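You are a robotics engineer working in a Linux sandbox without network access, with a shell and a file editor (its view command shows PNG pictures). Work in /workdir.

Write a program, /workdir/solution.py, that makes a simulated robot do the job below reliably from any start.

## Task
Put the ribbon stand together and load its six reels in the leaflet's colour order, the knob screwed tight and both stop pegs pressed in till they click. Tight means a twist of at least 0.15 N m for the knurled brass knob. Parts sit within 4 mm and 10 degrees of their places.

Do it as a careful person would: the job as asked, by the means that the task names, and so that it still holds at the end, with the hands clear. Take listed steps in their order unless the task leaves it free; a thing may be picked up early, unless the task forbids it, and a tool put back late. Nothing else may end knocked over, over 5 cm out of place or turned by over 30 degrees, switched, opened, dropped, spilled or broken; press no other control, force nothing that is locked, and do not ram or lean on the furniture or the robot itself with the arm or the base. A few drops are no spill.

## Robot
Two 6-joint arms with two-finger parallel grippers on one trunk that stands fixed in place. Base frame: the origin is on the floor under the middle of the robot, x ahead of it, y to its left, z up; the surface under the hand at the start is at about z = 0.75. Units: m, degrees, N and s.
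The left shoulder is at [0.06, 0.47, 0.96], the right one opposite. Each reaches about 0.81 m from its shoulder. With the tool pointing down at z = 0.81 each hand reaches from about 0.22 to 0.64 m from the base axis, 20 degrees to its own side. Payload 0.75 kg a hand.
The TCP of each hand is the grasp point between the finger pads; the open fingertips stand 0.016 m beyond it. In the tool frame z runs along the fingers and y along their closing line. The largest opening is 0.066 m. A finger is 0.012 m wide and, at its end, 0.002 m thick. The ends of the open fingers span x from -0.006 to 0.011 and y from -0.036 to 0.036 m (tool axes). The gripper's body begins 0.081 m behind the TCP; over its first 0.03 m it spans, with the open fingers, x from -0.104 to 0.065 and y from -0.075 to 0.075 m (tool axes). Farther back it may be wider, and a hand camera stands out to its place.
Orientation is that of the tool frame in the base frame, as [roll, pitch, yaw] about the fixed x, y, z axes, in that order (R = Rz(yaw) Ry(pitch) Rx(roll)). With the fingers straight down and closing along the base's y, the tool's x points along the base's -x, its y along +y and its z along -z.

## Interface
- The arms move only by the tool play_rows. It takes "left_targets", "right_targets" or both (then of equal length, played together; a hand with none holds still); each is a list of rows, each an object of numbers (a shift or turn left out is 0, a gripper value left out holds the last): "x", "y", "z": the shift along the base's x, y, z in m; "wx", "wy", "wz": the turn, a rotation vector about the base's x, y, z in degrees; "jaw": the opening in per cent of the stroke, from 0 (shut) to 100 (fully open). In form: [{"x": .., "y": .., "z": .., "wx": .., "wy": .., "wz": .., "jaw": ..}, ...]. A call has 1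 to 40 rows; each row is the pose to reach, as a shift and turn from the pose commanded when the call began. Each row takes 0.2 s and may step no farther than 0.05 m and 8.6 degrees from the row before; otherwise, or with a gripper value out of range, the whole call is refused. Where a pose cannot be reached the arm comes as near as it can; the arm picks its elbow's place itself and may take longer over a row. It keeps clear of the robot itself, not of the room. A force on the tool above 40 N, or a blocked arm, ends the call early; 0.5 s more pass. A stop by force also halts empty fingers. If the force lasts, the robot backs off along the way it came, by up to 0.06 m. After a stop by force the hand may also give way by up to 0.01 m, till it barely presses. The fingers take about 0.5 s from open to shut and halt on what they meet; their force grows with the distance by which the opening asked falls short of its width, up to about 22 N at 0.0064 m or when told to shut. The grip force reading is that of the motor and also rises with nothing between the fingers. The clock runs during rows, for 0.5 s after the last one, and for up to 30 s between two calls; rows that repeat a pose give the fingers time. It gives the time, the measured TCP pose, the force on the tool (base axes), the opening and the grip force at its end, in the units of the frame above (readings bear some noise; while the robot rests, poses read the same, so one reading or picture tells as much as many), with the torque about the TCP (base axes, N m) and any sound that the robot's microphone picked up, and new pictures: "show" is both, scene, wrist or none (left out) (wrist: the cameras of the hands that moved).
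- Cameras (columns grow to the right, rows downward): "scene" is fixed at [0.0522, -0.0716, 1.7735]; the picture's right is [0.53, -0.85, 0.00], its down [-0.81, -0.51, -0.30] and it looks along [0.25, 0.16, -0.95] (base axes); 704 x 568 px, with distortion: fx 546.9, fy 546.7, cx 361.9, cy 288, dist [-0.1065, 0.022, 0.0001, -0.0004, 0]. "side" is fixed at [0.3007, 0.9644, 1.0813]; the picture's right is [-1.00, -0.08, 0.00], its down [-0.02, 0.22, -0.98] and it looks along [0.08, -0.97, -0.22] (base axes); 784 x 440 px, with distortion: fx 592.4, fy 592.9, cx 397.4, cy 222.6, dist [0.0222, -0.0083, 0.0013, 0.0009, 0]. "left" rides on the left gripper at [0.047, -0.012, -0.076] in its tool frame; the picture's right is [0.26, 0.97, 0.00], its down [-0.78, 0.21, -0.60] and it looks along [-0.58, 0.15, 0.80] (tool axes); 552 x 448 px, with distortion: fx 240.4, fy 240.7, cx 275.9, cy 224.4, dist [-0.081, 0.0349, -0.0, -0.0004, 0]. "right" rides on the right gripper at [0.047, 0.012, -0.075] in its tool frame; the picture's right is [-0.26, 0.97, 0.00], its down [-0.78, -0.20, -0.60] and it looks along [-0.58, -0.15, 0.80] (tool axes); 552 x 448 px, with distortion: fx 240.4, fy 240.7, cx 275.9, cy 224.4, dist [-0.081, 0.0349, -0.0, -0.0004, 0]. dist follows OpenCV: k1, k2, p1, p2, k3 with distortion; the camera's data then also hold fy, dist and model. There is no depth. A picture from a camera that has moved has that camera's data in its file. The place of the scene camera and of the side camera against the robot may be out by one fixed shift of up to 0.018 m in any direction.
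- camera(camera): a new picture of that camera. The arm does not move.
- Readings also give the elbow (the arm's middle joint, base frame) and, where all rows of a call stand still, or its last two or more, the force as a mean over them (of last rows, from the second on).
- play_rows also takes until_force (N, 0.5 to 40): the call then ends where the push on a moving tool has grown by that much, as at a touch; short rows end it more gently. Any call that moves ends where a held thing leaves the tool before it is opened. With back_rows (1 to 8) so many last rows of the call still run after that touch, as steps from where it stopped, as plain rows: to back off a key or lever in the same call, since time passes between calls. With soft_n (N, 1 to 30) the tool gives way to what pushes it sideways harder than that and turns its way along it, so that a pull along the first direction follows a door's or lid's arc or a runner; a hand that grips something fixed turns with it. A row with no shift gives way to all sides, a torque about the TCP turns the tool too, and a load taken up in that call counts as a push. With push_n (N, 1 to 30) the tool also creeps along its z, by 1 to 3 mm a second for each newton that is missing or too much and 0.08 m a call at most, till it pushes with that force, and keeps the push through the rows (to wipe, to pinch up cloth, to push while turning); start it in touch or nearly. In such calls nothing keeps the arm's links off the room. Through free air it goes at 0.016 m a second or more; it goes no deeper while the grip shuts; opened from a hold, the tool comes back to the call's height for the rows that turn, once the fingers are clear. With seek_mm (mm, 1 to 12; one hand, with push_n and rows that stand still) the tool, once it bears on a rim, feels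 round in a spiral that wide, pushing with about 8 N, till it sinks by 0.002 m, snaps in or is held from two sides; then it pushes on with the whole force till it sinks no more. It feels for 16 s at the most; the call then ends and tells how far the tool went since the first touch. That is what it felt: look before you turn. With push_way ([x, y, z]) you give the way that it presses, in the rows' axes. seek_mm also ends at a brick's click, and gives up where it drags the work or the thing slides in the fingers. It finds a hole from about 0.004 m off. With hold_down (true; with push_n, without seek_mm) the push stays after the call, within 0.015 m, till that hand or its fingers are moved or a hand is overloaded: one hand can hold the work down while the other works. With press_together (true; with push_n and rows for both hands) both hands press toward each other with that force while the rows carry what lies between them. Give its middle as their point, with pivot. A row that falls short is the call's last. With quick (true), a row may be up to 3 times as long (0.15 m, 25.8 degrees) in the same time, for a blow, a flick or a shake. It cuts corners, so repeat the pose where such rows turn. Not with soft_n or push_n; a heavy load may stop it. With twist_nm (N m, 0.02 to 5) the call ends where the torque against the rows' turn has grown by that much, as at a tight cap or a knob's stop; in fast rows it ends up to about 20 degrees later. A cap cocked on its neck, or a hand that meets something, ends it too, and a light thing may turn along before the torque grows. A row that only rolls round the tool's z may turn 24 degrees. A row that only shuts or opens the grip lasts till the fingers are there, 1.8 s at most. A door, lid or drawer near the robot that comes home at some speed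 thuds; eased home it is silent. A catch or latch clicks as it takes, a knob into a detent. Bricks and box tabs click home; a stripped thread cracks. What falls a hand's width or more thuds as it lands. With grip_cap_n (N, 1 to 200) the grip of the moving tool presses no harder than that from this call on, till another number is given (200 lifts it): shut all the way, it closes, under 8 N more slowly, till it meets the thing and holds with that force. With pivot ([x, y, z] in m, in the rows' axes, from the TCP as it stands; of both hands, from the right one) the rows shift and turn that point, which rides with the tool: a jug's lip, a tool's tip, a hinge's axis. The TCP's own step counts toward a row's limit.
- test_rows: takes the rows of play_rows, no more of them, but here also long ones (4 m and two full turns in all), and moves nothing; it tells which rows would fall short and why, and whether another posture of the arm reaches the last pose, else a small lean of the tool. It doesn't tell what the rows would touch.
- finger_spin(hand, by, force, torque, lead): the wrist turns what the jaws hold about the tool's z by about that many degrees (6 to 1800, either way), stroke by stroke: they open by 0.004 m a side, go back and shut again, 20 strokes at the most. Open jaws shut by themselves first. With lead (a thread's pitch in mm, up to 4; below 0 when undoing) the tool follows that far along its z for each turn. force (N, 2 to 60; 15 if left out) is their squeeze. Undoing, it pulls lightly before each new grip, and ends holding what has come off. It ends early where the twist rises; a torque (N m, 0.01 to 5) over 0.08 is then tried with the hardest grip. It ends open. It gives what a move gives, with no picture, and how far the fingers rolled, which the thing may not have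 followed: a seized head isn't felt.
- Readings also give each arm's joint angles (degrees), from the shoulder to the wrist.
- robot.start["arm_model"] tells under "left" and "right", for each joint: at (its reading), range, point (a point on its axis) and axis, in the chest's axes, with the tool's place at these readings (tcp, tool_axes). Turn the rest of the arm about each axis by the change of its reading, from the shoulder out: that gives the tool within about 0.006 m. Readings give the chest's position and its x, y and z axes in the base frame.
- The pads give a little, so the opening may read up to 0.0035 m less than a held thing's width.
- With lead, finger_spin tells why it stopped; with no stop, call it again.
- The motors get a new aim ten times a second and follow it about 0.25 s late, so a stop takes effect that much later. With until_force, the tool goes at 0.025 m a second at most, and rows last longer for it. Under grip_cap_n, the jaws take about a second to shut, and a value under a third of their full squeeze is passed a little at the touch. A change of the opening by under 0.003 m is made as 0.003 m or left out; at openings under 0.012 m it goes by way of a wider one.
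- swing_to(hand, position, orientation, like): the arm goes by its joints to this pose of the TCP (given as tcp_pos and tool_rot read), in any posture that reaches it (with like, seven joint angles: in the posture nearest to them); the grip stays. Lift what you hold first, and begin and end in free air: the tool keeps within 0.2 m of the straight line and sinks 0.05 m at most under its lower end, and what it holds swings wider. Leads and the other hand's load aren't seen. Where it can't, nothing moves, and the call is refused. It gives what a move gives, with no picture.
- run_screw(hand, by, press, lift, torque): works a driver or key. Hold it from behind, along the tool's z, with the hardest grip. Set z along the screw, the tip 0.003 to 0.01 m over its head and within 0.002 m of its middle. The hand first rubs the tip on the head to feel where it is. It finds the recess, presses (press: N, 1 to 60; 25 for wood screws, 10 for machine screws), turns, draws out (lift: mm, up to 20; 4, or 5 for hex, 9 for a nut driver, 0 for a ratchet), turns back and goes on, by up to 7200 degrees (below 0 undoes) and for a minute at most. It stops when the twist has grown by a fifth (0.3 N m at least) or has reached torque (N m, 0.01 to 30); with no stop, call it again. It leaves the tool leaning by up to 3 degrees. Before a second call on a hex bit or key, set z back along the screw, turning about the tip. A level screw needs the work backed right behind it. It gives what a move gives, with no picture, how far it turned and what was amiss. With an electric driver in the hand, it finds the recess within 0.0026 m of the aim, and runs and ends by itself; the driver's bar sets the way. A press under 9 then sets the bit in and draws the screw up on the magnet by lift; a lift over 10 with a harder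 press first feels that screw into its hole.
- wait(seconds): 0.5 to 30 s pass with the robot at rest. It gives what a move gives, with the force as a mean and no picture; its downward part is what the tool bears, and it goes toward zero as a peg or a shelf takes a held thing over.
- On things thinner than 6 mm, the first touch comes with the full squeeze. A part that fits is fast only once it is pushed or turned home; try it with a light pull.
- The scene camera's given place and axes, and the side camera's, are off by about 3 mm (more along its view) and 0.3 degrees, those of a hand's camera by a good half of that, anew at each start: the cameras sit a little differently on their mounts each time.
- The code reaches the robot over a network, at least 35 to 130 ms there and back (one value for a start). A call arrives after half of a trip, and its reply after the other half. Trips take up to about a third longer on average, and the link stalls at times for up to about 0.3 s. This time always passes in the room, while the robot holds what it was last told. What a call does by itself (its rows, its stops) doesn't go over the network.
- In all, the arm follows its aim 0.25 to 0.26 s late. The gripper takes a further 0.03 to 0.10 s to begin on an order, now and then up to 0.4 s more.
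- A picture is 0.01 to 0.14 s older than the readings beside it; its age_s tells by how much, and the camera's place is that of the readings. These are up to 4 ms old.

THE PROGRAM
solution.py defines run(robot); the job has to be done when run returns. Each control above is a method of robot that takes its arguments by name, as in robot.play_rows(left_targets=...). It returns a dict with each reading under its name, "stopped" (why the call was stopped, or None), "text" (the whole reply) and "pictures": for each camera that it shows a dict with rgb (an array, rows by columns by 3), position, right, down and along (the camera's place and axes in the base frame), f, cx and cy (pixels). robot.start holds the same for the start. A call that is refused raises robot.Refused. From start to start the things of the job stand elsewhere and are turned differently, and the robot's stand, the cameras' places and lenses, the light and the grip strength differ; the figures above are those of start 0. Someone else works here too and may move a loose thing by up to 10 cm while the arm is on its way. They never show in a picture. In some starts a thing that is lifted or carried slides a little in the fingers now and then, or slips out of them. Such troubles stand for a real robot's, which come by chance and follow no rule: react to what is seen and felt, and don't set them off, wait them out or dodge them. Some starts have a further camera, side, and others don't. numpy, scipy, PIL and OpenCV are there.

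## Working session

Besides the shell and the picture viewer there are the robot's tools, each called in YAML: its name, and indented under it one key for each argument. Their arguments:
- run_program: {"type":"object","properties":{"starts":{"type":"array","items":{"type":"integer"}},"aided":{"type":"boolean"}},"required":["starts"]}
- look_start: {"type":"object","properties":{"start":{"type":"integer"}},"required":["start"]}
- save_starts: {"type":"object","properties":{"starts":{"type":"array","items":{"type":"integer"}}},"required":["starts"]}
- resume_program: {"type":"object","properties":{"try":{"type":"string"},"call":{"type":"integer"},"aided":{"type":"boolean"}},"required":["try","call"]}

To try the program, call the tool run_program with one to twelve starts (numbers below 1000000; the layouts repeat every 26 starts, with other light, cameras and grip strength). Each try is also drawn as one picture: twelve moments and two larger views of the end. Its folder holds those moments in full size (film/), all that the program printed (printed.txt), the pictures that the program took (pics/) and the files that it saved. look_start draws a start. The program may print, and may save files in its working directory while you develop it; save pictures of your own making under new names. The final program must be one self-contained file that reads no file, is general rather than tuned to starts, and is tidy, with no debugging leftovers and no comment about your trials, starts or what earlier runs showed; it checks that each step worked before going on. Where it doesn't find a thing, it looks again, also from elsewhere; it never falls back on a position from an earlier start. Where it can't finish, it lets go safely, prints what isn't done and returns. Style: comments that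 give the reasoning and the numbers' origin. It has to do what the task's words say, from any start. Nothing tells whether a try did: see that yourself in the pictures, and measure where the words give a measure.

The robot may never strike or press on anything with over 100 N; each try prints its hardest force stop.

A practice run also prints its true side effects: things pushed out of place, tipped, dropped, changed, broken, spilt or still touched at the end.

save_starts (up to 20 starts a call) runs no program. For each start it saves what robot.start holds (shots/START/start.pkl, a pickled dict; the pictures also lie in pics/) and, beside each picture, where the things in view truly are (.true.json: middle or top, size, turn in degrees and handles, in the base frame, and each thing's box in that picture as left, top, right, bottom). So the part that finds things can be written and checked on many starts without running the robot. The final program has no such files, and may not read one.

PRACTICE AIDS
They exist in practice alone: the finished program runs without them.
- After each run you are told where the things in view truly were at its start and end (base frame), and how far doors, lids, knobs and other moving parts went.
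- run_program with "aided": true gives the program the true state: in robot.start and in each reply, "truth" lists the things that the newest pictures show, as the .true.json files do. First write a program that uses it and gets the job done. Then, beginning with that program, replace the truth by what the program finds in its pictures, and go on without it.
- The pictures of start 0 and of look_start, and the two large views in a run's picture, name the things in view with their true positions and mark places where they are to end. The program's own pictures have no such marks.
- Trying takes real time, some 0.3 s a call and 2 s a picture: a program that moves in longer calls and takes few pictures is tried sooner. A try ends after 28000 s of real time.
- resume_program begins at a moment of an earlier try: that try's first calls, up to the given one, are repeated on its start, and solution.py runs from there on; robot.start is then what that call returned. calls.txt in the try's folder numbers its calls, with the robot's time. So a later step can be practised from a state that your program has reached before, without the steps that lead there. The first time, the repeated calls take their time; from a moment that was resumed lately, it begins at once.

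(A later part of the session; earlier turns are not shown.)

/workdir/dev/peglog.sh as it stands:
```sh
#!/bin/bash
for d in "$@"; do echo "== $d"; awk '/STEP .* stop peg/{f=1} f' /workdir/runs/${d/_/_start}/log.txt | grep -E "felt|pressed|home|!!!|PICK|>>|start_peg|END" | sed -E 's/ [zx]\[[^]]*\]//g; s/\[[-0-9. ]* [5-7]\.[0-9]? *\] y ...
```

run_program:
  starts: [2,5,7,10,13,15]
  aided: true

```text
start 2: the program ran to its end; ended at 960 s after 699 calls; force stops 0; side effects: page rest was pushed out of place; peg block was pushed out of place; mini page1 was pushed out of place; picture: runs/038_start2/film.png
truly, at the start (base frame, m): ribbon stand base middle [0.568, 0.032, 0.82], turned -88.0 degrees; cross bar middle [0.304, 0.112, 0.758], turned -87.0 degrees; purple ribbon reel middle [0.503, 0.357, 0.762], turned 73.0 degrees; blue ribbon reel middle [0.325, 0.33, 0.762], turned -27.0 degrees; green ribbon reel middle [0.44, -0.166, 0.762], turned -18.0 degrees; yellow ribbon reel middle [0.452, 0.269, 0.762], turned -94.0 degrees; pink ribbon reel middle [0.581, -0.151, 0.762], turned 135.0 degrees; red ribbon reel middle [0.336, -0.205, 0.762], turned -38.0 degrees; knurled brass knob middle [0.53, 0.193, 0.758], turned -54.0 degrees; stop peg middle [0.472, 0.056, 0.756], turned -127.0 degrees; stop peg middle [0.616, -0.241, 0.756], turned 157.0 degrees; peg block middle [0.4, -0.025, 0.758], turned -90.0 degrees
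truly, at the end (base frame, m): ribbon stand base middle [0.434, 0.088, 0.82], turned -77.0 degrees; cross bar middle [0.433, 0.088, 0.873], turned -77.0 degrees; purple ribbon reel middle [0.503, 0.357, 0.762], turned 73.0 degrees; blue ribbon reel middle [0.325, 0.33, 0.762], turned -27.0 degrees; green ribbon reel middle [0.44, -0.166, 0.762], turned -18.0 degrees; yellow ribbon reel middle [0.452, 0.269, 0.762], turned -94.0 degrees; pink ribbon reel middle [0.581, -0.151, 0.762], turned 135.0 degrees; red ribbon reel middle [0.336, -0.205, 0.762], turned -38.0 degrees; knurled brass knob middle [0.434, 0.088, 0.889], turned -69.0 degrees; stop peg middle [0.41, 0.189, 0.881], turned -111.0 degrees; stop peg middle [0.489, 0.035, 0.781], turned -14.0 degrees; spacer strip middle [0.42, -0.559, 0.754], turned -92.0 degrees; spacer strip middle [0.42, -0.506, 0.754], turned -89.0 degrees; teal t-shirt middle [0.463, 0.502, 0.772], its own corners (two of the hem, then the upper outer ends) [[0.411, 0.495, 0.755], [0.43, 0.503, 0.752], [0.5, 0.445, 0.751], [0.378, 0.58, 0.751]], the middle of its top edge [0.51, 0.546, 0.752], 23% lying open; album back board middle [0.42, -0.7, 0.788], turned -90.0 degrees; teal album cover middle [0.545, -0.463, 0.811], turned -80.0 degrees
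[69] cross bar: the left arm was stopped: stopped in row 11 (left hand): the arm was blocked; the commanded pose is now the measured one
[574] second stop peg: the stop peg does not click
[596] second stop peg: the stop peg does not click
[619] second stop peg: the stop peg does not click
[642] second stop peg: the stop peg does not click
[658] second stop peg: the stop peg does not click
[676] second stop peg: the stop peg is not in its hole
[697] second stop peg: the right arm was stopped: stopped in row 21 (right hand): the held thing left the tool; the commanded pose is now the measured one
[697] gave up at: second stop peg
[698] Not done: second stop peg
calls 698 t 960 cpu 73

start 5: the program ran to its end; ended at 993 s after 827 calls; force stops 0; side effects: none; picture: runs/038_start5/film.png
truly, at the start (base frame, m): ribbon stand base middle [0.423, 0.076, 0.82], turned -82.0 degrees; cross bar middle [0.23, 0.006, 0.758], turned 79.0 degrees; purple ribbon reel middle [0.218, 0.31, 0.762], turned 2.0 degrees; blue ribbon reel middle [0.421, 0.296, 0.762], turned 177.0 degrees; green ribbon reel middle [0.259, -0.181, 0.762], turned -71.0 degrees; yellow ribbon reel middle [0.53, 0.335, 0.762], turned -85.0 degrees; pink ribbon reel middle [0.402, -0.125, 0.762], turned -93.0 degrees; red ribbon reel middle [0.492, -0.099, 0.762], turned -2.0 degrees; knurled brass knob middle [0.3, 0.222, 0.758], turned 114.0 degrees; stop peg middle [0.428, 0.384, 0.756], turned -58.0 degrees; stop peg middle [0.3, -0.065, 0.756], turned -143.0 degrees; peg block middle [0.3, 0.025, 0.758], turned -90.0 degrees; spacer strip middle [0.32, -0.35, 0.754], turned -88.0 degrees; ribbon stand leaflet middle [0.652, 0.024, 0.883], turned -91.0 degrees; purple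 album page middle [0.495, -0.34, 0.77], turned -89.0 degrees; spacer strip middle [0.32, -0.403, 0.754], turned -91.0 degrees
truly, at the end (base frame, m): ribbon stand base middle [0.426, 0.075, 0.82], turned -89.0 degrees; cross bar middle [0.426, 0.074, 0.873], turned 91.0 degrees; purple ribbon reel middle [0.218, 0.31, 0.762], turned 2.0 degrees; blue ribbon reel middle [0.421, 0.296, 0.762], turned 177.0 degrees; green ribbon reel middle [0.259, -0.181, 0.762], turned -71.0 degrees; yellow ribbon reel middle [0.53, 0.335, 0.762], turned -85.0 degrees; pink ribbon reel middle [0.402, -0.125, 0.762], turned -93.0 degrees; red ribbon reel middle [0.492, -0.099, 0.762], turned -2.0 degrees; knurled brass knob middle [0.426, 0.075, 0.889], turned 103.0 degrees; stop peg middle [0.425, 0.178, 0.881], turned 82.0 degrees; stop peg middle [0.427, -0.03, 0.881], turned -128.0 degrees; teal t-shirt middle [0.363, 0.552, 0.772], its own corners (two of the hem, then the upper outer ends) [[0.311, 0.545, 0.755], [0.33, 0.553, 0.752], [0.4, 0.495, 0.751], [0.278, 0.63, 0.751]], the middle of its top edge [0.41, 0.596, 0.752], 23% lying open; album back board middle [0.32, -0.65, 0.788], turned -90.0 degrees; spacer strip middle [0.32, -0.509, 0.754], turned -92.0 degrees; spacer strip middle [0.32, -0.456, 0.754], turned -89.0 degrees; blue album page middle [0.495, -0.65, 0.77], turned -89.0 degrees
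[375] second stop peg: the stop peg is not where it was
[561] second stop peg: the stop peg does not find its hole
[734] second stop peg: the stop peg does not find its hole
[826] Done: the stand is together, loaded and pegged.
calls 826 t 992 cpu 68

start 7: the program ran to its end; ended at 731 s after 505 calls; force stops 0; side effects: none; picture: runs/038_start7/film.png
truly, at the start (base frame, m): ribbon stand base middle [0.474, 0.039, 0.82], turned -70.0 degrees; cross bar middle [0.299, 0.047, 0.758], turned 95.0 degrees; purple ribbon reel middle [0.416, 0.213, 0.762], turned -171.0 degrees; blue ribbon reel middle [0.497, 0.212, 0.762], turned -17.0 degrees; green ribbon reel middle [0.327, -0.241, 0.762], turned -96.0 degrees; yellow ribbon reel middle [0.281, 0.287, 0.762], turned -21.0 degrees; pink ribbon reel middle [0.504, -0.165, 0.762], turned 94.0 degrees; red ribbon reel middle [0.518, -0.262, 0.762], turned 41.0 degrees; knurled brass knob middle [0.405, -0.197, 0.758], turned 39.0 degrees; stop peg middle [0.261, -0.155, 0.756], turned -142.0 degrees; stop peg middle [0.242, 0.023, 0.756], turned 30.0 degrees; peg block middle [0.35, -0.075, 0.758], turned -90.0 degrees; ribbon stand leaflet middle [0.681, -0.079, 0.883], turned -87.0 degrees; spacer strip middle [0.37, -0.45, 0.754], turned -88.0 degrees; teal t-shirt middle [0.412, 0.452, 0.772], its own corners (two of the hem, then the upper outer ends) [[0.361, 0.445, 0.755], [0.38, 0.454, 0.752], [0.45, 0.395, 0.751], [0.328, 0.53, 0.751]], the middle of its top edge [0.46, 0.497, 0.752], 23% lying open
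truly, at the end (base frame, m): ribbon stand base middle [0.419, 0.06, 0.82], turned -76.0 degrees; cross bar middle [0.42, 0.06, 0.873], turned 104.0 degrees; purple ribbon reel middle [0.416, 0.213, 0.762], turned -171.0 degrees; blue ribbon reel middle [0.497, 0.212, 0.762], turned -17.0 degrees; green ribbon reel middle [0.327, -0.241, 0.762], turned -96.0 degrees; yellow ribbon reel middle [0.281, 0.287, 0.762], turned -21.0 degrees; pink ribbon reel middle [0.504, -0.165, 0.762], turned 94.0 degrees; red ribbon reel middle [0.518, -0.262, 0.762], turned 41.0 degrees; knurled brass knob middle [0.419, 0.06, 0.889], turned 116.0 degrees; stop peg middle [0.445, -0.041, 0.881], turned -98.0 degrees; stop peg middle [0.394, 0.161, 0.881], turned 94.0 degrees; spacer strip middle [0.37, -0.556, 0.754], turned -89.0 degrees; spacer strip middle [0.37, -0.609, 0.754], turned -92.0 degrees; spacer strip middle [0.37, -0.503, 0.754], turned -91.0 degrees; teal t-shirt middle [0.412, 0.452, 0.772], its own corners (two of the hem, then the upper outer ends) [[0.361, 0.445, 0.755], [0.38, 0.454, 0.752], [0.45, 0.395, 0.751], [0.328, 0.53, 0.751]], the middle of its top edge [0.46, 0.497, 0.752], 23% lying open; spacer strip middle [0.37, -0.45, 0.754], turned -88.0 degrees
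[504] Done: the stand is together, loaded and pegged.
calls 504 t 731 cpu 65

start 10: the program ran to its end; ended at 920 s after 670 calls; force stops 0; side effects: none; picture: runs/038_start10/film.png
truly, at the start (base frame, m): ribbon stand base middle [0.528, 0.184, 0.82], turned 87.0 degrees; cross bar middle [0.337, 0.23, 0.758], turned 101.0 degrees; purple ribbon reel middle [0.322, -0.028, 0.762], turned 37.0 degrees; blue ribbon reel middle [0.38, 0.398, 0.762], turned 94.0 degrees; green ribbon reel middle [0.425, -0.126, 0.762], turned 7.0 degrees; yellow ribbon reel middle [0.571, 0.37, 0.762], turned 21.0 degrees; pink ribbon reel middle [0.451, -0.027, 0.762], turned -98.0 degrees; red ribbon reel middle [0.581, -0.087, 0.762], turned -28.0 degrees; knurled brass knob middle [0.53, 0.036, 0.758], turned 27.0 degrees; stop peg middle [0.34, -0.109, 0.756], turned 165.0 degrees; stop peg middle [0.609, -0.181, 0.756], turned 7.0 degrees; peg block middle [0.4, 0.075, 0.758], turned -90.0 degrees; spacer strip middle [0.42, -0.3, 0.754], turned -88.0 degrees; spacer strip middle [0.42, -0.353, 0.754], turned -91.0 degrees; spacer strip middle [0.42, -0.406, 0.754], turned -89.0 degrees; purple album page middle [0.595, -0.29, 0.77], turned -89.0 degrees
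truly, at the end (base frame, m): ribbon stand base middle [0.529, 0.179, 0.82], turned 77.0 degrees; cross bar middle [0.528, 0.179, 0.873], turned -103.0 degrees; purple ribbon reel middle [0.322, -0.028, 0.762], turned 37.0 degrees; blue ribbon reel middle [0.38, 0.398, 0.762], turned 94.0 degrees; green ribbon reel middle [0.425, -0.126, 0.762], turned 7.0 degrees; yellow ribbon reel middle [0.571, 0.37, 0.762], turned 21.0 degrees; pink ribbon reel middle [0.451, -0.027, 0.762], turned -98.0 degrees; red ribbon reel middle [0.581, -0.087, 0.762], turned -28.0 degrees; knurled brass knob middle [0.529, 0.179, 0.889], turned 58.0 degrees; stop peg middle [0.505, 0.077, 0.881], turned -111.0 degrees; stop peg middle [0.552, 0.28, 0.881], turned 103.0 degrees; teal t-shirt middle [0.462, 0.602, 0.772], its own corners (two of the hem, then the upper outer ends) [[0.411, 0.595, 0.755], [0.43, 0.604, 0.752], [0.5, 0.545, 0.751], [0.378, 0.68, 0.751]], the middle of its top edge [0.51, 0.647, 0.752], 23% lying open; album back board middle [0.42, -0.6, 0.788], turned -90.0 degrees; spacer strip middle [0.42, -0.459, 0.754], turned -92.0 degrees; spacer strip middle [0.42, -0.406, 0.754], turned -89.0 degrees; blue album page middle [0.595, -0.6, 0.77], turned -88.0 degrees
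[228] first stop peg: the stop peg is not where it was
[235] first stop peg: the stop peg is not where it was
[267] first stop peg: the stop peg is not where it was
[440] first stop peg: the stop peg does not find its hole
[525] second stop peg: the stop peg is not where it was
[557] second stop peg: the stop peg is not where it was
[669] Done: the stand is together, loaded and pegged.
calls 669 t 920 cpu 72

start 13: the program ran to its end; ended at 2023 s after 1651 calls; force stops 0; side effects: none; picture: runs/038_start13/film.png
truly, at the start (base frame, m): ribbon stand base middle [0.449, 0.119, 0.82], turned -98.0 degrees; cross bar middle [0.271, 0.085, 0.758], turned 108.0 degrees; purple ribbon reel middle [0.303, 0.29, 0.762], turned 132.0 degrees; blue ribbon reel middle [0.521, 0.436, 0.762], turned -2.0 degrees; green ribbon reel middle [0.476, -0.083, 0.762], turned 178.0 degrees; yellow ribbon reel middle [0.528, 0.304, 0.762], turned -8.0 degrees; pink ribbon reel middle [0.287, -0.154, 0.762], turned 77.0 degrees; red ribbon reel middle [0.388, -0.176, 0.762], turned -8.0 degrees; knurled brass knob middle [0.417, -0.076, 0.758], turned 102.0 degrees; stop peg middle [0.277, 0.36, 0.756], turned -144.0 degrees; stop peg middle [0.555, 0.066, 0.756], turned -70.0 degrees; peg block middle [0.35, 0.025, 0.758], turned -90.0 degrees; spacer strip middle [0.37, -0.35, 0.754], turned -88.0 degrees; purple album page middle [0.545, -0.34, 0.77], turned -89.0 degrees; spacer strip middle [0.37, -0.403, 0.754], turned -91.0 degrees; spacer strip middle [0.37, -0.456, 0.754], turned -89.0 degrees
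truly, at the end (base frame, m): ribbon stand base middle [0.46, 0.109, 0.82], turned -116.0 degrees; cross bar middle [0.459, 0.108, 0.873], turned 63.0 degrees; purple ribbon reel middle [0.303, 0.29, 0.762], turned 132.0 degrees; blue ribbon reel middle [0.521, 0.436, 0.762], turned -2.0 degrees; green ribbon reel middle [0.476, -0.083, 0.762], turned 178.0 degrees; yellow ribbon reel middle [0.528, 0.304, 0.762], turned -8.0 degrees; pink ribbon reel middle [0.287, -0.154, 0.762], turned 77.0 degrees; red ribbon reel middle [0.388, -0.176, 0.762], turned -8.0 degrees; knurled brass knob middle [0.46, 0.109, 0.889], turned 153.0 degrees; stop peg middle [0.506, 0.201, 0.881], turned 57.0 degrees; stop peg middle [0.387, -0.077, 0.757], turned -2.0 degrees; teal t-shirt middle [0.413, 0.552, 0.772], its own corners (two of the hem, then the upper outer ends) [[0.361, 0.545, 0.755], [0.38, 0.553, 0.752], [0.45, 0.495, 0.751], [0.328, 0.63, 0.751]], the middle of its top edge [0.46, 0.596, 0.752], 23% lying open; album back board middle [0.37, -0.65, 0.788], turned -90.0 degrees; spacer strip middle [0.37, -0.509, 0.754], turned -92.0 degrees; spacer strip middle [0.37, -0.456, 0.754], turned -89.0 degrees; spacer strip middle [0.37, -0.403, 0.754], turned -91.0 degrees
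[70] knob: the knob is not where it was
[83] knob: the knob is not where it was
[138] knob: the knob does not go onto the stud
[268] knob: the cross bar can't be made out on the stand
[454] first stop peg: the stop peg does not find its hole
[739] second stop peg: the stop peg does not find its hole
[925] second stop peg: the stop peg does not click
[952] second stop peg: the stop peg is not in its hole
[1154] second stop peg: the stop peg does not find its hole
[1322] second stop peg: the stop peg does not find its hole
[1479] second stop peg: the stop peg does not find its hole
[1638] second stop peg: the stop peg does not find its hole
[1640] gave up at: second stop peg
[1650] Not done: second stop peg
calls 1650 t 2023 cpu 85

start 15: the program ran to its end; ended at 400 s after 195 calls; force stops 0; side effects: peg block was pushed out of place; picture: runs/038_start15/film.png
truly, at the start (base frame, m): ribbon stand base middle [0.448, -0.02, 0.82], turned -98.0 degrees; cross bar middle [0.277, -0.025, 0.758], turned -102.0 degrees; purple ribbon reel middle [0.482, 0.296, 0.762], turned -141.0 degrees; blue ribbon reel middle [0.321, 0.267, 0.762], turned -92.0 degrees; green ribbon reel middle [0.352, -0.223, 0.762], turned -11.0 degrees; yellow ribbon reel middle [0.448, 0.204, 0.762], turned -129.0 degrees; pink ribbon reel middle [0.27, -0.213, 0.762], turned 167.0 degrees; red ribbon reel middle [0.517, -0.236, 0.762], turned -119.0 degrees; knurled brass knob middle [0.452, 0.121, 0.758], turned -161.0 degrees; stop peg middle [0.38, 0.132, 0.756], turned 66.0 degrees; stop peg middle [0.476, -0.159, 0.756], turned 162.0 degrees; peg block middle [0.35, -0.075, 0.758], turned -90.0 degrees; spacer strip middle [0.37, -0.45, 0.754], turned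 -88.0 degrees
truly, at the end (base frame, m): ribbon stand base middle [0.28, 0.09, 0.825], turned -99.0 degrees; cross bar middle [0.57, 0.273, 0.758], turned 75.0 degrees; purple ribbon reel middle [0.482, 0.296, 0.762], turned -141.0 degrees; blue ribbon reel middle [0.321, 0.267, 0.762], turned -92.0 degrees; green ribbon reel middle [0.352, -0.223, 0.762], turned -11.0 degrees; yellow ribbon reel middle [0.448, 0.204, 0.762], turned -129.0 degrees; pink ribbon reel middle [0.27, -0.213, 0.762], turned 167.0 degrees; red ribbon reel middle [0.517, -0.236, 0.762], turned -119.0 degrees; knurled brass knob middle [0.447, 0.136, 0.758], turned 164.0 degrees; stop peg middle [0.351, 0.155, 0.756], turned -37.0 degrees; stop peg middle [0.476, -0.159, 0.756], turned 162.0 degrees; spacer strip middle [0.37, -0.556, 0.754], turned -89.0 degrees; spacer strip middle [0.37, -0.609, 0.754], turned -92.0 degrees; teal t-shirt middle [0.412, 0.452, 0.772], its own corners (two of the hem, then the upper outer ends) [[0.361, 0.445, 0.755], [0.38, 0.453, 0.752], [0.45, 0.395, 0.751], [0.328, 0.53, 0.751]], the middle of its top edge [0.46, 0.496, 0.752], 23% lying open; spacer strip middle [0.37, -0.503, 0.754], turned -91.0 degrees; spacer strip middle [0.37, -0.45, 0.754], turned -88.0 degrees
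[93] cross bar: the stand is not where it was
[105] cross bar: the stand is not where it was
[126] cross bar: the cross bar does not go on
[138] cross bar: the stand is not where it was
[150] cross bar: the stand is not where it was
[170] cross bar: the cross bar does not go on
[182] cross bar: the stand is not where it was
[184] gave up at: cross bar
[194] Not done: cross bar, knob, second stop peg, first stop peg
calls 194 t 400 cpu 63
```

```bash
cd /workdir; dev/peglog.sh 038_7 038_2 | cut -c1-140 | head -110
```

```text
== 038_7
257  PICK peg left tilt 20 cost 0.1 at [245.9 25.8 756.4] final True
287  felt True [-108.3 0.4 0.1] F [-6.7 2.7 5.7] TRUE [-107.5 -0.7 142.] y173 t1 bar [1. -0.2 123.] y-180 t0
299  felt True [-104.2 0.3 -1.2] F [-7.1 2.2 3.9] TRUE [-103.4 -0.5 141.] y174 t1 bar [1. -0.2 123.] y-180 t0
300  pressed 6 [-104.1 0.4 -2.1] F [2.9 -1.7 6.] w 11.7 0
301  pressed 6 [-104.3 0.3 -2.6] F [1.9 -2.3 6.4] w 11.7 0
302  pressed 6 [-104.3 0.2 -2.6] F [1.9 -1.8 6.9] w 11.7 0
311  felt True [-104.4 0.1 -1.9] F [-7.1 0.2 4.2] TRUE [-103.4 -0.5 140.] y173 t0 bar [1. -0.2 123.] y-180 t0
312  pressed 6 [-104.5 0.4 -3.8] F [3.2 -2.8 5.] w 11.7 0
313  pressed 6 [-104.5 0.3 -3.9] F [1.6 -2.7 6.6] w 11.7 0
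319  felt True [-101.7 0.8 -0.2] F [-8. 2.7 5.4] TRUE [-101.2 1.8 142.] y173 t1 bar [0. 0. 123.] y179 t0
320  pressed 6 [-101.7 1. -0.4] F [2. 0.2 8.1] w 11.7 0
326  felt True [-103.8 1.9 -0.7] F [-4.9 2.3 5.3] TRUE [-102.9 3.2 142.] y173 t0 bar [0. 0. 123.] y179 t0
327  pressed 6 [-103.8 1.9 -0.7] F [0.7 -0.8 8.3] w 11.7 0
334  felt True [-104.2 -0.3 -1.4] F [-9.8 5.8 8.2] TRUE [-103.4 1.3 141.] y173 t1 bar [0. 0. 123.] y179 t0
335  pressed 6 [-104.7 -0.5 -3.] F [0.7 -1. 5.2] w 11.7 0
336  pressed 6 [-104.7 -0.4 -3.7] F [2.9 -2.3 6.7] w 11.7 0
337  pressed 6 [-104.8 -0.5 -3.9] F [3.8 -1.9 7.1] w 11.7 0
345  felt True [-106.8 0.5 -0.7] F [-7.6 1.7 6.4] TRUE [-105.3 1.7 142.] y173 t0 bar [1. -0.2 123.] y-180 t0
346  pressed 6 [-106.6 0.6 -1.] F [0.8 -2.7 8.5] w 11.7 0
347  pressed 6 [-106.6 0.7 -1.] F [1.6 -1.7 8.2] w 11.7 0
359  felt True [-101.1 0.4 -0.4] F [-7.6 3. 5.] TRUE [-99.2 1.4 142.] y173 t1 bar [1. -0.2 123.] y-180 t0
360  pressed 6 [-101. 0.5 -0.5] F [2.3 -0.3 7.4] w 11.7 0
374  felt True [-105.3 1.9 -0.6] F [-6. 2.1 4.8] TRUE [-102.9 3.2 142.] y173 t1 bar [1. -0.2 123.] y-180 t0
375  pressed 6 [-105.3 2. -0.7] F [2.4 -0.9 7.9] w 11.7 0
383  felt True [-102.2 -0.8 -0.2] F [-7.3 2.4 5.1] TRUE [-100.7 -0.4 142.] y173 t1 bar [1. -0.2 123.] y-180 t0
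384  pressed 6 [-102.1 -0.9 -0.3] F [-0.1 0.1 8.1] w 11.7 0
401  felt False [-105.4 -1. -5.1] F [-7.5 2.4 5.8] TRUE [-103.6 0.3 137.] y171 t1 bar [1. -0.2 123.] y-180 t0
402  pressed 8 [-105.3 -0.8 -6.] F [3.8 -0.9 7.7] w 11.7 0
403  pressed 8 [-105.3 -0.9 -6.2] F [0.7 -1.4 9.1] w 11.7 0
404  pressed 11 [-105.5 -1. -7.] F [1. -3.1 9.8] w 11.7 0
405  pressed 11 [-105.5 -1. -7.4] F [1.6 -2.6 12.1] w 11.7 0
406  >> swing_to ['heard: snap']
406  pressed 14 [-106.2 -1.5 -11.5] F [2.9 -2.9 11.8] w 11.7 1
408  home True TRUE [-103.1 -0.1 131.] y170 t1 bar [0. 0. 123.] y-180 t0
412  PICK peg right tilt 0 cost 0.5 at [257.6 -158.4 756.4] final False
437  PICK peg right tilt 20 cost 0.1 at [291.1 -150.4 756.5] final True
475  felt True [107.9 0.7 1.2] F [-9.9 -5.6 5.3] TRUE [108.4 0.8 142.] y-21 t2 [-104. 0.2 131.] y170 t0 bar [0. 0. 123.] y-180 t0
481  felt True [103.7 0.3 -1.] F [-9. -4.1 3.3] TRUE [104.3 0.8 142.] y-22 t1 [-104. 0.2 131.] y170 t0 bar [0. 0. 123.] y-180 t0
482  pressed 6 [103.9 -0.1 -3.7] F [2.8 2.9 5.4] w 11.7 1
483  pressed 6 [104. -0.1 -5.] F [2.8 4.4 6.3] w 11.7 1
485  home False TRUE [104.3 0.8 137.] y-22 t1 [-104. 0.2 131.] y170 t0 bar [0.2 1. 123.] y-180 t0
486  fit start_peg peg pic 486 share 0.90 n 21 off [0.3 -0.6 1.1] [-0. 0. 0.]
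496  felt True [103.5 1.1 24.4] F [-9.1 -4. 2.3] TRUE [104.3 0.8 137.] y-22 t1 [-104. 0.2 131.] y170 t0 bar [0.2 1. 123.] y-180 t0
497  pressed 8 [103.9 0.5 21.9] F [5.8 2. 10.2] w 0.0 1
498  pressed 8 [104. -0. 21.7] F [-2.6 0. 11.3] w 0.0 1
499  >> swing_to ['heard: snap']
499  pressed 11 [105.5 -1.1 17.6] F [2.1 0.3 10.8] w 0.0 2
501  home True TRUE [104.3 0.8 131.] y-22 t1 [-104. 0.2 131.] y170 t0 bar [0.2 1. 123.] y-180 t0
504  !!! Done: the stand is together, loaded and pegged.
504  END [(-149.4), (-128.9), (269.6), (-253.9), (238.6), (336.1)] [array([104. , -0.2, 8.]), array([-104.3, -0.8, 8.])] [0. 0. 139.] y-168 
== 038_2
278  PICK peg left tilt 12 cost 1.8 at [252.1 103.3 756.4] final True
310  felt True [-108.5 0. -0.3] F [-6.1 -0.7 5.3] TRUE [-108.5 -0.5 142.] y-36 t1 bar [-0. 0. 123.] y0 t0
320  felt True [-104. 0.2 -0.9] F [-4.7 0.4 4.7] TRUE [-104.3 -0.3 142.] y-35 t0 bar [-0. 0. 123.] y0 t0
321  pressed 6 [-104.1 0.4 -2.] F [2.5 -3. 5.9] w 11.5 0
322  pressed 6 [-104.2 0.4 -2.4] F [3. -3.3 6.8] w 11.5 0
323  pressed 6 [-104.2 0.4 -2.5] F [1.8 -3.3 7.5] w 11.5 0
331  felt True [-105. -0.3 -0.7] F [-5.2 0. 6.6] TRUE [-104.3 -0.3 142.] y-34 t1 bar [-0. 0. 123.] y0 t0
332  pressed 6 [-104.6 0.1 -2.9] F [4.4 -2.1 4.7] w 11.5 0
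333  pressed 6 [-104.6 0. -3.1] F [3.1 -1.6 5.6] w 11.5 0
343  felt True [-102.4 0.4 -0.] F [-6.2 0.8 4.8] TRUE [-102.4 -0.7 142.] y-34 t1 bar [-0. 0. 123.] y0 t0
344  pressed 6 [-102.4 0.5 -0.2] F [0.8 -0.4 8.3] w 11.5 0
350  felt True [-104. 0.9 -1.2] F [-10.2 2.4 8.9] TRUE [-104.3 -0.3 142.] y-33 t1 bar [-0. 0. 123.] y0 t0
351  pressed 6 [-104.4 0.2 -2.6] F [3.2 -1.8 5.8] w 11.5 0
352  pressed 6 [-104.3 0.3 -3.3] F [0.1 -3.4 6.4] w 11.5 0
353  pressed 6 [-104.2 0.2 -3.5] F [1.1 -2. 8.] w 11.5 0
361  felt True [-104. -1.3 -0.8] F [-7.4 1. 5.7] TRUE [-103.6 -1.5 142.] y-33 t0 bar [-0. 0. 123.] y0 t0
362  pressed 6 [-104.4 0.1 -2.] F [4.6 -1.2 5.7] w 11.5 0
363  pressed 6 [-104.4 0. -2.4] F [2.2 -2.2 7.] w 11.5 0
364  pressed 6 [-104.5 0. -2.6] F [1.4 -2. 7.3] w 11.5 0
370  felt True [-107.1 0.1 -0.3] F [-5.3 0.2 6.2] TRUE [-107.5 -0.7 142.] y-32 t1 bar [-0. 0. 123.] y0 t0
371  pressed 6 [-107.2 0.2 -0.4] F [0.6 -0.1 9.5] w 11.5 0
381  felt True [-100.8 0. -0.2] F [-6. 0.9 6.8] TRUE [-101.4 -0.9 142.] y-32 t1 bar [-0. 0. 123.] y0 t0
382  pressed 6 [-100.8 0.3 -0.4] F [2.7 1.2 9.5] w 11.5 0
391  felt True [-104.8 0.2 -2.4] F [-5.9 -0.4 5.3] TRUE [-104.3 -0.3 141.] y-33 t2 bar [-0. 0. 123.] y0 t0
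392  pressed 6 [-104.9 0.1 -3.5] F [3.4 -3.3 5.9] w 11.5 0
393  pressed 6 [-104.9 0.3 -4.8] F [4.3 -2.1 4.6] w 11.5 0
394  pressed 8 [-105. 0.1 -6.] F [1.4 -2.3 7.8] w 11.5 0
395  pressed 8 [-105. 0.1 -6.5] F [0.7 -2.7 8.4] w 11.5 0
396  pressed 11 [-104.9 0. -7.5] F [3.1 -3.6 10.8] w 11.5 0
397  pressed 11 [-104.9 0. -7.9] F [2.3 -2.4 12.6] w 11.5 0
398  >> swing_to ['heard: snap']
398  pressed 14 [-105.7 -0.1 -12.1] F [2.3 -2.7 12.2] w 11.5 1
400  home True TRUE [-104.8 -0.4 131.] y-34 t1 bar [0. -0. 123.] y0 t0
404  PICK peg right tilt 20 cost 0.4 at [612.8 -240.7 756.4] final True
436  felt True [108. 0.3 0.9] F [-11.2 -5.6 5.4] TRUE [-104.8 -0.4 131.] y-34 t0 [107.9 0.7 142.] y1 t2 bar [0. -0. 123.] y0 t0
443  felt True [103.8 0.1 -1.3] F [-10.6 -6.7 3.4] TRUE [-103.8 -0.7 131.] y-34 t0 [104.8 0.4 142.] y1 t1 bar [1. -0.2 123.] y0 t0
444  pressed 6 [104. -0.2 -2.7] F [5.8 4.6 6.2] w 11.5 1
445  pressed 6 [104. -0.3 -3.] F [6.2 4.1 7.2] w 11.5 1
455  felt True [105. 0. -0.6] F [-10.1 -5.1 3.3] TRUE [-104.8 -0.4 131.] y-34 t0 [104.8 0.4 142.] y1 t1 bar [0. -0. 123.] y0 t0
456  pressed 6 [104.4 -0. -1.6] F [5.8 4.4 5.5] w 11.5 1
457  pressed 6 [104.4 -0.1 -2.] F [5.1 4.7 6.] w 11.5 1
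458  pressed 6 [104.2 -0.3 -2.2] F [5.7 3.2 5.4] w 11.5 1
464  felt True [102.3 0.1 -0.4] F [-11.1 -5.6 3.9] TRUE [-104.8 -0.4 131.] y-34 t0 [101.6 0.1 142.] y1 t3 bar [-0.2 -1. 123.] y0 t0
465  pressed 6 [102.3 0.4 -0.5] F [7.3 3.3 9.8] w 11.5 1
472  felt True [103.7 1.9 -1.1] F [-10.6 -4.6 4.1] TRUE [-104.8 -0.4 131.] y-34 t0 [103.1 1.9 142.] y1 t3 bar [-0.2 -1. 123.] y0 t0
473  pressed 6 [103.6 2.2 -1.2] F [8.3 3.4 8.4] w 11.5 1
489  felt True [104.5 -0.2 -2.3] F [-9.8 -5.6 4.8] TRUE [-104.8 -0.4 131.] y-34 t0 [104.6 -0.5 141.] y1 t3 bar [-0.2 -1. 123.] y0 t0
490  pressed 6 [104.7 -0.3 -3.8] F [5.3 5.2 6.1] w 11.5 1
491  pressed 6 [104.7 -0.3 -3.9] F [6.5 3.7 5.4] w 11.5 1
506  felt True [106.8 1.3 -0.9] F [-6.7 -2.8 4.3] TRUE [-103.8 -0.7 131.] y-34 t0 [107. 1. 142.] y0 t3 bar [-0.2 -1. 123.] y0 t0
507  pressed 6 [106.8 1.6 -1.] F [7.7 2.6 8.9] w 11.5 1
515  felt True [100.9 0.1 -0.7] F [-10.7 -6.7 3.] TRUE [-103.8 -0.7 131.] y-34 t0 [100.4 -0.6 142.] y0 t3 bar [-0.2 -1. 123.] y0 t0
516  pressed 6 [101. 0.3 -0.8] F [7.5 3.6 9.1] w 11.5 1
531  felt True [105.4 1.7 -1.1] F [-12. -4.9 4.] TRUE [-103.8 -0.7 131.] y-34 t0 [105. 1.4 142.] y0 t3 bar [-0.2 -1. 123.] y0 t0
532  pressed 6 [105.4 1.9 -1.2] F [6.8 3.2 8.9] w 11.5 1
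539  felt True [102.3 -0.7 -0.5] F [-10.4 -5.6 3.3] TRUE [-103.8 -0.7 131.] y-34 t0 [102.4 -1.1 142.] y1 t3 bar [-0.2 -1. 123.] y0 t0
540  pressed 6 [102.3 -0.5 -0.5] F [7.1 3.6 7.2] w 11.5 1
554  felt True [105. -0.9 -2.9] F [-12.1 -5.3 4.4] TRUE [-103.8 -0.7 131.] y-34 t0 [105.3 -1.7 140.] y1 t4 bar [-0.2 -1. 123.] y0 t0
```

```bash
cd /workdir; dev/peglog.sh 038_2 | sed -E 's/\[-10[34]\.8 -0\.[47] 131\.\] y-34 t0//; s/ bar .*//' | awk '$1>=554' | cut -c1-110 | head -48; dev/peglog.sh 038_5 038_10 038_13 | grep -E "==|felt|!!!|PICK|home" | sed -E 's/ F \[[^]]*\]//; s/\[[^]]* 131\.\] y[-0-9]* t[01]//; s/ bar .*//' | awk '/PICK/{n=0} /felt/{n++; if(n>3) next} {print}' | cut -c1-100
```

```text
== 038_2
554  felt True [105. -0.9 -2.9] F [-12.1 -5.3 4.4] TRUE  [105.3 -1.7 140.] y1 t4
555  pressed 6 [105. -1. -4.1] F [4.7 3. 6.2] w 11.5 1
557  home False TRUE  [105.3 -1.7 139.] y1 t4
558  fit start_peg peg pic 558 share 0.91 n 24 off [0.2 -0.2 0.6] [-0. 0. 0.]
559  >> play_rows ['heard: thud']
570  felt True [104.4 1. 19.3] F [-7.7 -4.2 2.6] TRUE  [64. 41.7 31.] y63 t90
571  pressed 8 [106.8 -1.7 6.3] F [2.9 0.8 3.8] w 0.0 1
573  home False TRUE  [64. 41.7 31.] y63 t90
574  !!! second peg: the peg does not click
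592  felt True [104.3 0.6 16.6] F [-8.7 -4.1 2.3] TRUE  [64. 41.7 31.] y63 t90
593  pressed 8 [107.1 -2. 4.6] F [0.8 -0.5 3.2] w 0.0 1
595  home False TRUE  [64. 41.7 31.] y63 t90
596  !!! second peg: the peg does not click
615  felt True [104.1 0.6 21.5] F [-6.9 -4.4 2.3] TRUE  [64. 41.7 31.] y63 t90
616  pressed 8 [106.6 -2.5 9.9] F [0.6 0.3 3.] w 0.0 1
618  home False TRUE  [64. 41.7 31.] y63 t90
619  !!! second peg: the peg does not click
638  felt True [104.5 1.2 20.9] F [-8.7 -4.4 2.] TRUE  [64. 41.7 31.] y63 t90
639  pressed 8 [107.1 -1.7 8.8] F [2.3 0.9 2.7] w 0.0 1
641  home False TRUE  [64. 41.7 31.] y63 t90
642  !!! second peg: the peg does not click
654  felt True [104.4 0.4 20.] F [-8.3 -4.3 2.3] TRUE  [64. 41.7 31.] y63 t90
655  pressed 8 [107. -1.9 8.4] F [0.5 0.6 2.6] w 0.0 1
657  home False TRUE  [64. 41.7 31.] y63 t90
658  !!! second peg: the peg does not click
676  felt False [104.7 -0.3 10.2] F [-11.3 -5.9 2.1] TRUE  [64. 41.7 31.] y63 t90
676  !!! second peg: the peg is not in its hole
681  PICK peg right tilt 20 cost 5.1 at [594.3 -469.2 756.8] final True
696  >> play_rows ['stopped in row 21 (right hand): the held thing left the tool']
697  !!! second peg: the right arm was stopped: stopped in row 21 (right hand): the held thing left the tool
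697  !!! gave up at: second peg
698  !!! Not done: second peg
698  END [(-246.4), (-260.1), (249.1), (-172.1), (266.2), (263.7)] [array([-103.6, 0.3, 8.]), array([64.2, 42.
== 038_5
220  PICK peg left tilt 20 cost 0.2 at [432.9 379.6 756.5] final True
257  felt True [-108.4 0.4 1.3] TRUE [-108. 0.9 142.] y171 t1
263  felt True [-104. 0.1 -0.7] TRUE [-104. 0.8 142.] y172 t1
276  felt True [-105.2 0.3 0.2] TRUE [-105. 0.8 142.] y171 t1
365  home True TRUE [-104. 0.6 131.] y170 t3
369  PICK peg right tilt 12 cost 0.4 at [295.7 -70.6 756.5] final True
375  !!! second peg: the peg is not where it was
380  PICK peg right tilt 32 cost 3.3 at [220.9 -58.7 756.5] final False
404  PICK peg right tilt 20 cost 0.1 at [307.3 -93.1 756.4] final True
437  felt True [108.8 0.4 -0.3] TRUE  [109. -0.8 142.] y-42 t1
447  felt True [103.9 -0.1 -1.] TRUE  [104. -0.6 141.] y-43 t0
456  felt True [105.2 -0. 0.1] TRUE  [105. -1.7 142.] y-44 t0
561  !!! second peg: the peg does not find its hole
576  PICK peg right tilt 20 cost 0.1 at [314.6 -74.5 756.5] final True
610  felt True [108.4 0.6 -0.4] TRUE  [109. -0.8 142.] y-45 t1
616  felt True [103.8 -0.2 -0.7] TRUE  [104. -0.6 142.] y-45 t1
625  felt True [104.9 -0.4 -0.7] TRUE  [105. -1.7 142.] y-46 t1
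734  !!! second peg: the peg does not find its hole
749  PICK peg right tilt 20 cost 0.1 at [314.7 -73.5 756.5] final True
781  felt True [108.2 0.4 0.2] TRUE  [109. 1.1 142.] y-41 t0
789  felt True [103.7 -0. -1.] TRUE  [104. 0.2 142.] y-42 t1
802  felt True [104. -0.8 -2.7] TRUE  [105. 0.2 140.] y-41 t1
806  home False TRUE  [105. -0.8 138.] y-41 t0
823  home True TRUE  [105. -0.8 131.] y-39 t2
826  !!! Done: the stand is together, loaded and pegged.
== 038_10
220  PICK peg right tilt 20 cost 0.1 at [331.5 -107.8 756.5] final True
228  !!! first peg: the peg is not where it was
233  PICK peg right tilt 20 cost 0.7 at [247. -143.4 756.4] final False
235  !!! first peg: the peg is not where it was
240  PICK peg right tilt 20 cost 0.7 at [247.9 -145.3 756.2] final False
264  PICK peg right tilt 28 cost 0.3 at [315. -124.7 756.5] final True
267  !!! first peg: the peg is not where it was
273  PICK peg right tilt 12 cost 0.4 at [315. -124.1 754.8] final True
301  felt True [-108.3 0.5 -0.8] TRUE [-109.7 1.2 142.] y174 t1
307  felt True [-103.5 0.3 -0.8] TRUE [-104.3 0.3 142.] y173 t0
320  felt True [-104.9 0.5 -0.7] TRUE [-104.6 1.3 142.] y173 t1
440  !!! first peg: the peg does not find its hole
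455  PICK peg right tilt 12 cost 0.4 at [314.7 -124.5 756.5] final True
489  felt True [-108.3 0. -0.2] TRUE [-110.8 2. 142.] y173 t1
495  felt True [-104.2 -0.1 0.1] TRUE [-105.7 2.1 142.] y172 t0
502  felt True [-105.5 -0.2 0.] TRUE [-106.7 1.9 142.] y172 t0
517  home True TRUE 
522  PICK peg right tilt 28 cost 5.3 at [612.5 -180.2 756.5] final True
525  !!! second peg: the peg is not where it was
531  PICK peg right tilt 20 cost 5.4 at [611.6 -185. 756.4] final False
554  PICK peg left tilt 20 cost 0.1 at [315.2 76.5 756.5] final True
557  !!! second peg: the peg is not where it was
563  PICK peg left tilt 28 cost 0.3 at [313.1 77.7 755.5] final True
595  felt True [108.2 -0. -0.8] TRUE  [108.7 0.5 142.] y26 t1
602  felt True [103.9 0.1 -3.] TRUE  [103.6 0.3 140.] y26 t1
614  felt True [104.1 -0.2 -1.2] TRUE  [103.6 0.3 142.] y26 t0
646  home False TRUE  [103.6 0.3 138.] y26 t1
667  home True TRUE  [103.6 0.3 131.] y26 t3
669  !!! Done: the stand is together, loaded and pegged.
== 038_13
310  PICK peg left tilt 20 cost 1.4 at [271.8 362. 756.5] final True
339  felt True [-108.3 0.2 0.8] TRUE [-108.2 2.1 142.] y-180 t1
352  felt True [-103.8 0.1 -2.7] TRUE [-104.1 2.5 140.] y-180 t1
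360  felt True [-105.6 0.4 0.1] TRUE [-105.4 3.1 142.] y-180 t1
454  !!! first peg: the peg does not find its hole
469  PICK peg left tilt 20 cost 0.0 at [613.8 575. 756.5] final True
497  felt True [-109. 0.5 0.4] TRUE [-108.6 3. 142.] y174 t1
509  felt True [-104. 0.1 -1.3] TRUE [-103.8 1.6 141.] y173 t0
525  felt True [-105.6 0.8 0.] TRUE [-105.4 3.1 142.] y173 t1
559  home True TRUE 
563  PICK peg left tilt 20 cost 1.8 at [559.5 66.8 756.5] final False
586  PICK peg right tilt 20 cost 0.1 at [289.3 -49.2 756.5] final True
619  felt True [108.4 0.2 0.] TRUE  [109.2 -1.8 142.] y-39 t1
631  felt True [104.1 -0.1 -1.2] TRUE  [104.1 -2.5 142.] y-41 t2
647  felt True [104.9 -0.2 -1.5] TRUE  [105.1 -2.2 141.] y-41 t4
739  !!! second peg: the peg does not find its hole
755  PICK peg right tilt 20 cost 0.0 at [540.2 -174.4 756.5] final True
788  felt True [108.7 0.3 -0.2] TRUE  [110.9 -1.4 142.] y-47 t1
800  felt True [103.5 -0.3 -1.1] TRUE  [105.5 -1.3 141.] y-47 t1
812  felt True [105.2 -0.7 0.] TRUE  [105.8 -2.2 142.] y-46 t1
903  home False TRUE  [106.2 -1.3 139.] y-47 t4
924  home False TRUE 
925  !!! second peg: the peg does not click
952  !!! second peg: the peg is not in its hole
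958  PICK peg right tilt 20 cost 4.1 at [351.8 -141.5 756.5] final False
984  PICK peg right tilt 20 cost 0.0 at [390. -75.1 756.5] final True
1019  felt True [108.5 1.1 -0.] TRUE  [109.9 0.2 142.] y-32 t1
1031  felt True [104.1 0. -0.8] TRUE  [105.3 -1.7 142.] y-31 t1
1047  felt True [105.8 -0.7 -0.5] TRUE  [105.7 -2.6 142.] y-30 t2
1154  !!! second peg: the peg does not find its hole
1170  PICK peg right tilt 20 cost 0.0 at [541.2 -173.9 756.5] final True
1204  felt True [108.6 0.9 0.4] TRUE  [108.9 -0.5 142.] y-28 t1
1219  felt True [103.5 0.1 -1.5] TRUE  [104.8 -1.2 141.] y-28 t2
1235  felt True [104.8 -0.4 -1.1] TRUE  [104.2 -2.5 142.] y-28 t2
1322  !!! second peg: the peg does not find its hole
1338  PICK peg right tilt 20 cost 0.0 at [541.4 -175.3 756.5] final True
1371  felt True [108. 0.4 0.6] TRUE  [109.2 -1.8 142.] y-31 t1
1377  felt True [103.8 -0.4 -1.6] TRUE  [104.7 -1.6 141.] y-30 t2
1386  felt True [105. -0.4 -1.6] TRUE  [106. -2.1 141.] y-31 t5
1479  !!! second peg: the peg does not find its hole
1495  PICK peg right tilt 20 cost 0.0 at [538.4 -175.3 756.5] final True
1525  felt True [108.4 0.2 0.5] TRUE  [109.6 -0.8 142.] y-31 t1
1540  felt True [104.2 -0.1 -1.5] TRUE  [105.5 -1.5 141.] y-30 t3
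1548  felt True [105.4 -0.5 -1.] TRUE  [105.5 -1.5 142.] y-30 t2
1638  !!! second peg: the peg does not find its hole
1640  !!! gave up at: second peg
1650  !!! Not done: second peg
```

```bash
cd /workdir; head -60 runs/038_start15/log.txt | grep -vE "fit (landmarks|survey)" | cut -c1-170 | head -50
```

```text
   1    4.7   travel left 1 miss [-0.1 -0.4 -2.9] q [-19.6 -15.  100.6  -0.5  84.6   0.1]
   2    8.7   travel right 1 miss [-1.2  1.5 -3. ] q [-19.8 -15.2 100.7  -0.   84.8   0.1]
   3    8.7     find stand True [456.3 -30.4 745.3] 0 pic 3
   3    8.7     find purple reel True [486.6 286.8 761.7] 0 pic 3
   3    8.7     find blue reel True [326.2 257.5 761.6] 0 pic 3
   3    8.7     find green reel True [ 359.6 -231.2  761.8] 0 pic 3
   3    8.7     find yellow reel True [453.  194.9 761.6] 0 pic 3
   3    8.7     find pink reel True [ 277.1 -221.5  761.7] 0 pic 3
   3    8.7     find red reel True [ 523.8 -242.8  761.8] 0 pic 3
   3    8.7     find cross bar True [284.1 -33.8 757.4] 0 pic 3
   3    8.7     find spare block True [357.2 -83.8 757.5] 0 pic 3
   3    8.7     find knob True [457.6 112.7 758.4] 0 pic 3
   3    8.7     find stop peg True [388.4 127.5 756.5] 0 pic 3
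   3    8.7     find stop peg True [ 479.9 -163.5  756.5] 0 pic 3
   3    8.7 survey ['stand off 13']
   4   19.4   travel left 1 miss [ 0.3 -0.9 -4. ] q [ 35.6  -8.1 119.5  -0.3  68.9  10.9]
   6   22.2   travel left 1 miss [ 0.2 -0.7 -3.4] q [ 68.5   8.2 105.3 -20.4  49.1  80. ]
   9   29.0   travel left 2 miss [ 0.1 -0.3 -3.1] q [  35.3   30.1   64.3   -0.    85.2 -129.6]
  11   32.6   travel left 1 miss [ 0.3 -0.3 -3.1] q [ 13.3  11.9  99.7  32.   64.2 -99.7]
  14   40.0   travel left 2 miss [ 0.4 -0.3 -4.1] q [ 16.4  13.5 110.5  66.3  59.5  67.9]
  16   44.7   travel left 1 miss [-0.9 -1.4 -2.8] q [-19.5 -15.  100.5  -0.5  84.9   0.4]
  17   48.3   travel right 1 miss [ 0.   0.5 -3.5] q [ 35.5  -8.1 119.4  -0.2  69.3  10.8]
  19   51.1   travel right 1 miss [ 0.8  0.8 -2.5] q [ 68.4   8.  105.4 -20.2  48.8  79.3]
  22   58.0   travel right 2 miss [ 0.2  1.  -1.5] q [  35.4   30.1   64.    -0.1   85.3 -129.7]
  24   61.6   travel right 1 miss [-0.5  0.8 -2.7] q [ 13.3  12.   99.5  32.   64.7 -99.7]
  27   68.8   travel right 2 miss [ 0.   0.8 -4.2] q [ 16.5  13.5 110.5  66.2  59.5  68.1]
  28   68.8     find stand True [448.  -22.1 745.4] 0 pic 3
  28   68.8     find purple reel True [477.9 296.9 761.9] 0 pic 3
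  28   68.8     find blue reel True [316.8 267.1 761.9] 0 pic 3
  28   68.8     find green reel True [ 351.3 -223.9  761.9] 0 pic 3
  28   68.8     find yellow reel True [444.4 204.4 761.8] 0 pic 3
  28   68.8     find pink reel True [ 268.4 -214.4  761.8] 0 pic 3
  28   68.8     find red reel True [ 516.2 -235.1  761.9] 0 pic 3
  28   68.8     find cross bar True [275.  -25.7 757.7] 0 pic 3
  28   68.8     find spare block True [348.6 -75.9 757.6] 0 pic 3
  28   68.8     find knob True [449.3 121.7 758.4] 0 pic 3
  28   68.8     find stop peg True [379.5 136.6 756.5] 0 pic 3
  28   68.8     find stop peg True [ 471.8 -155.5  756.5] 0 pic 3
  28   68.8 survey []
  28   68.8     find stand True [448.  -21.4 745.6] 0 pic 3
  28   68.8     find purple reel True [477.9 297.9 762. ] 0 pic 3
  28   68.8     find blue reel True [316.7 268.  761.9] 0 pic 3
  28   68.8     find green reel True [ 351.4 -223.6  761.9] 0 pic 3
  28   68.8     find yellow reel True [444.4 205.3 761.8] 0 pic 3
  28   68.8     find pink reel True [ 268.4 -214.1  761.8] 0 pic 3
  28   68.8     find red reel True [ 516.5 -234.8  761.9] 0 pic 3
  28   68.8     find cross bar True [274.9 -25.2 757.7] 0 pic 3
  28   68.8     find spare block True [348.6 -75.5 757.6] 0 pic 3
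  28   68.8     find knob True [449.4 122.5 758.4] 0 pic 3
  28   68.8     find stop peg True [379.5 137.3 756.5] 0 pic 3
```

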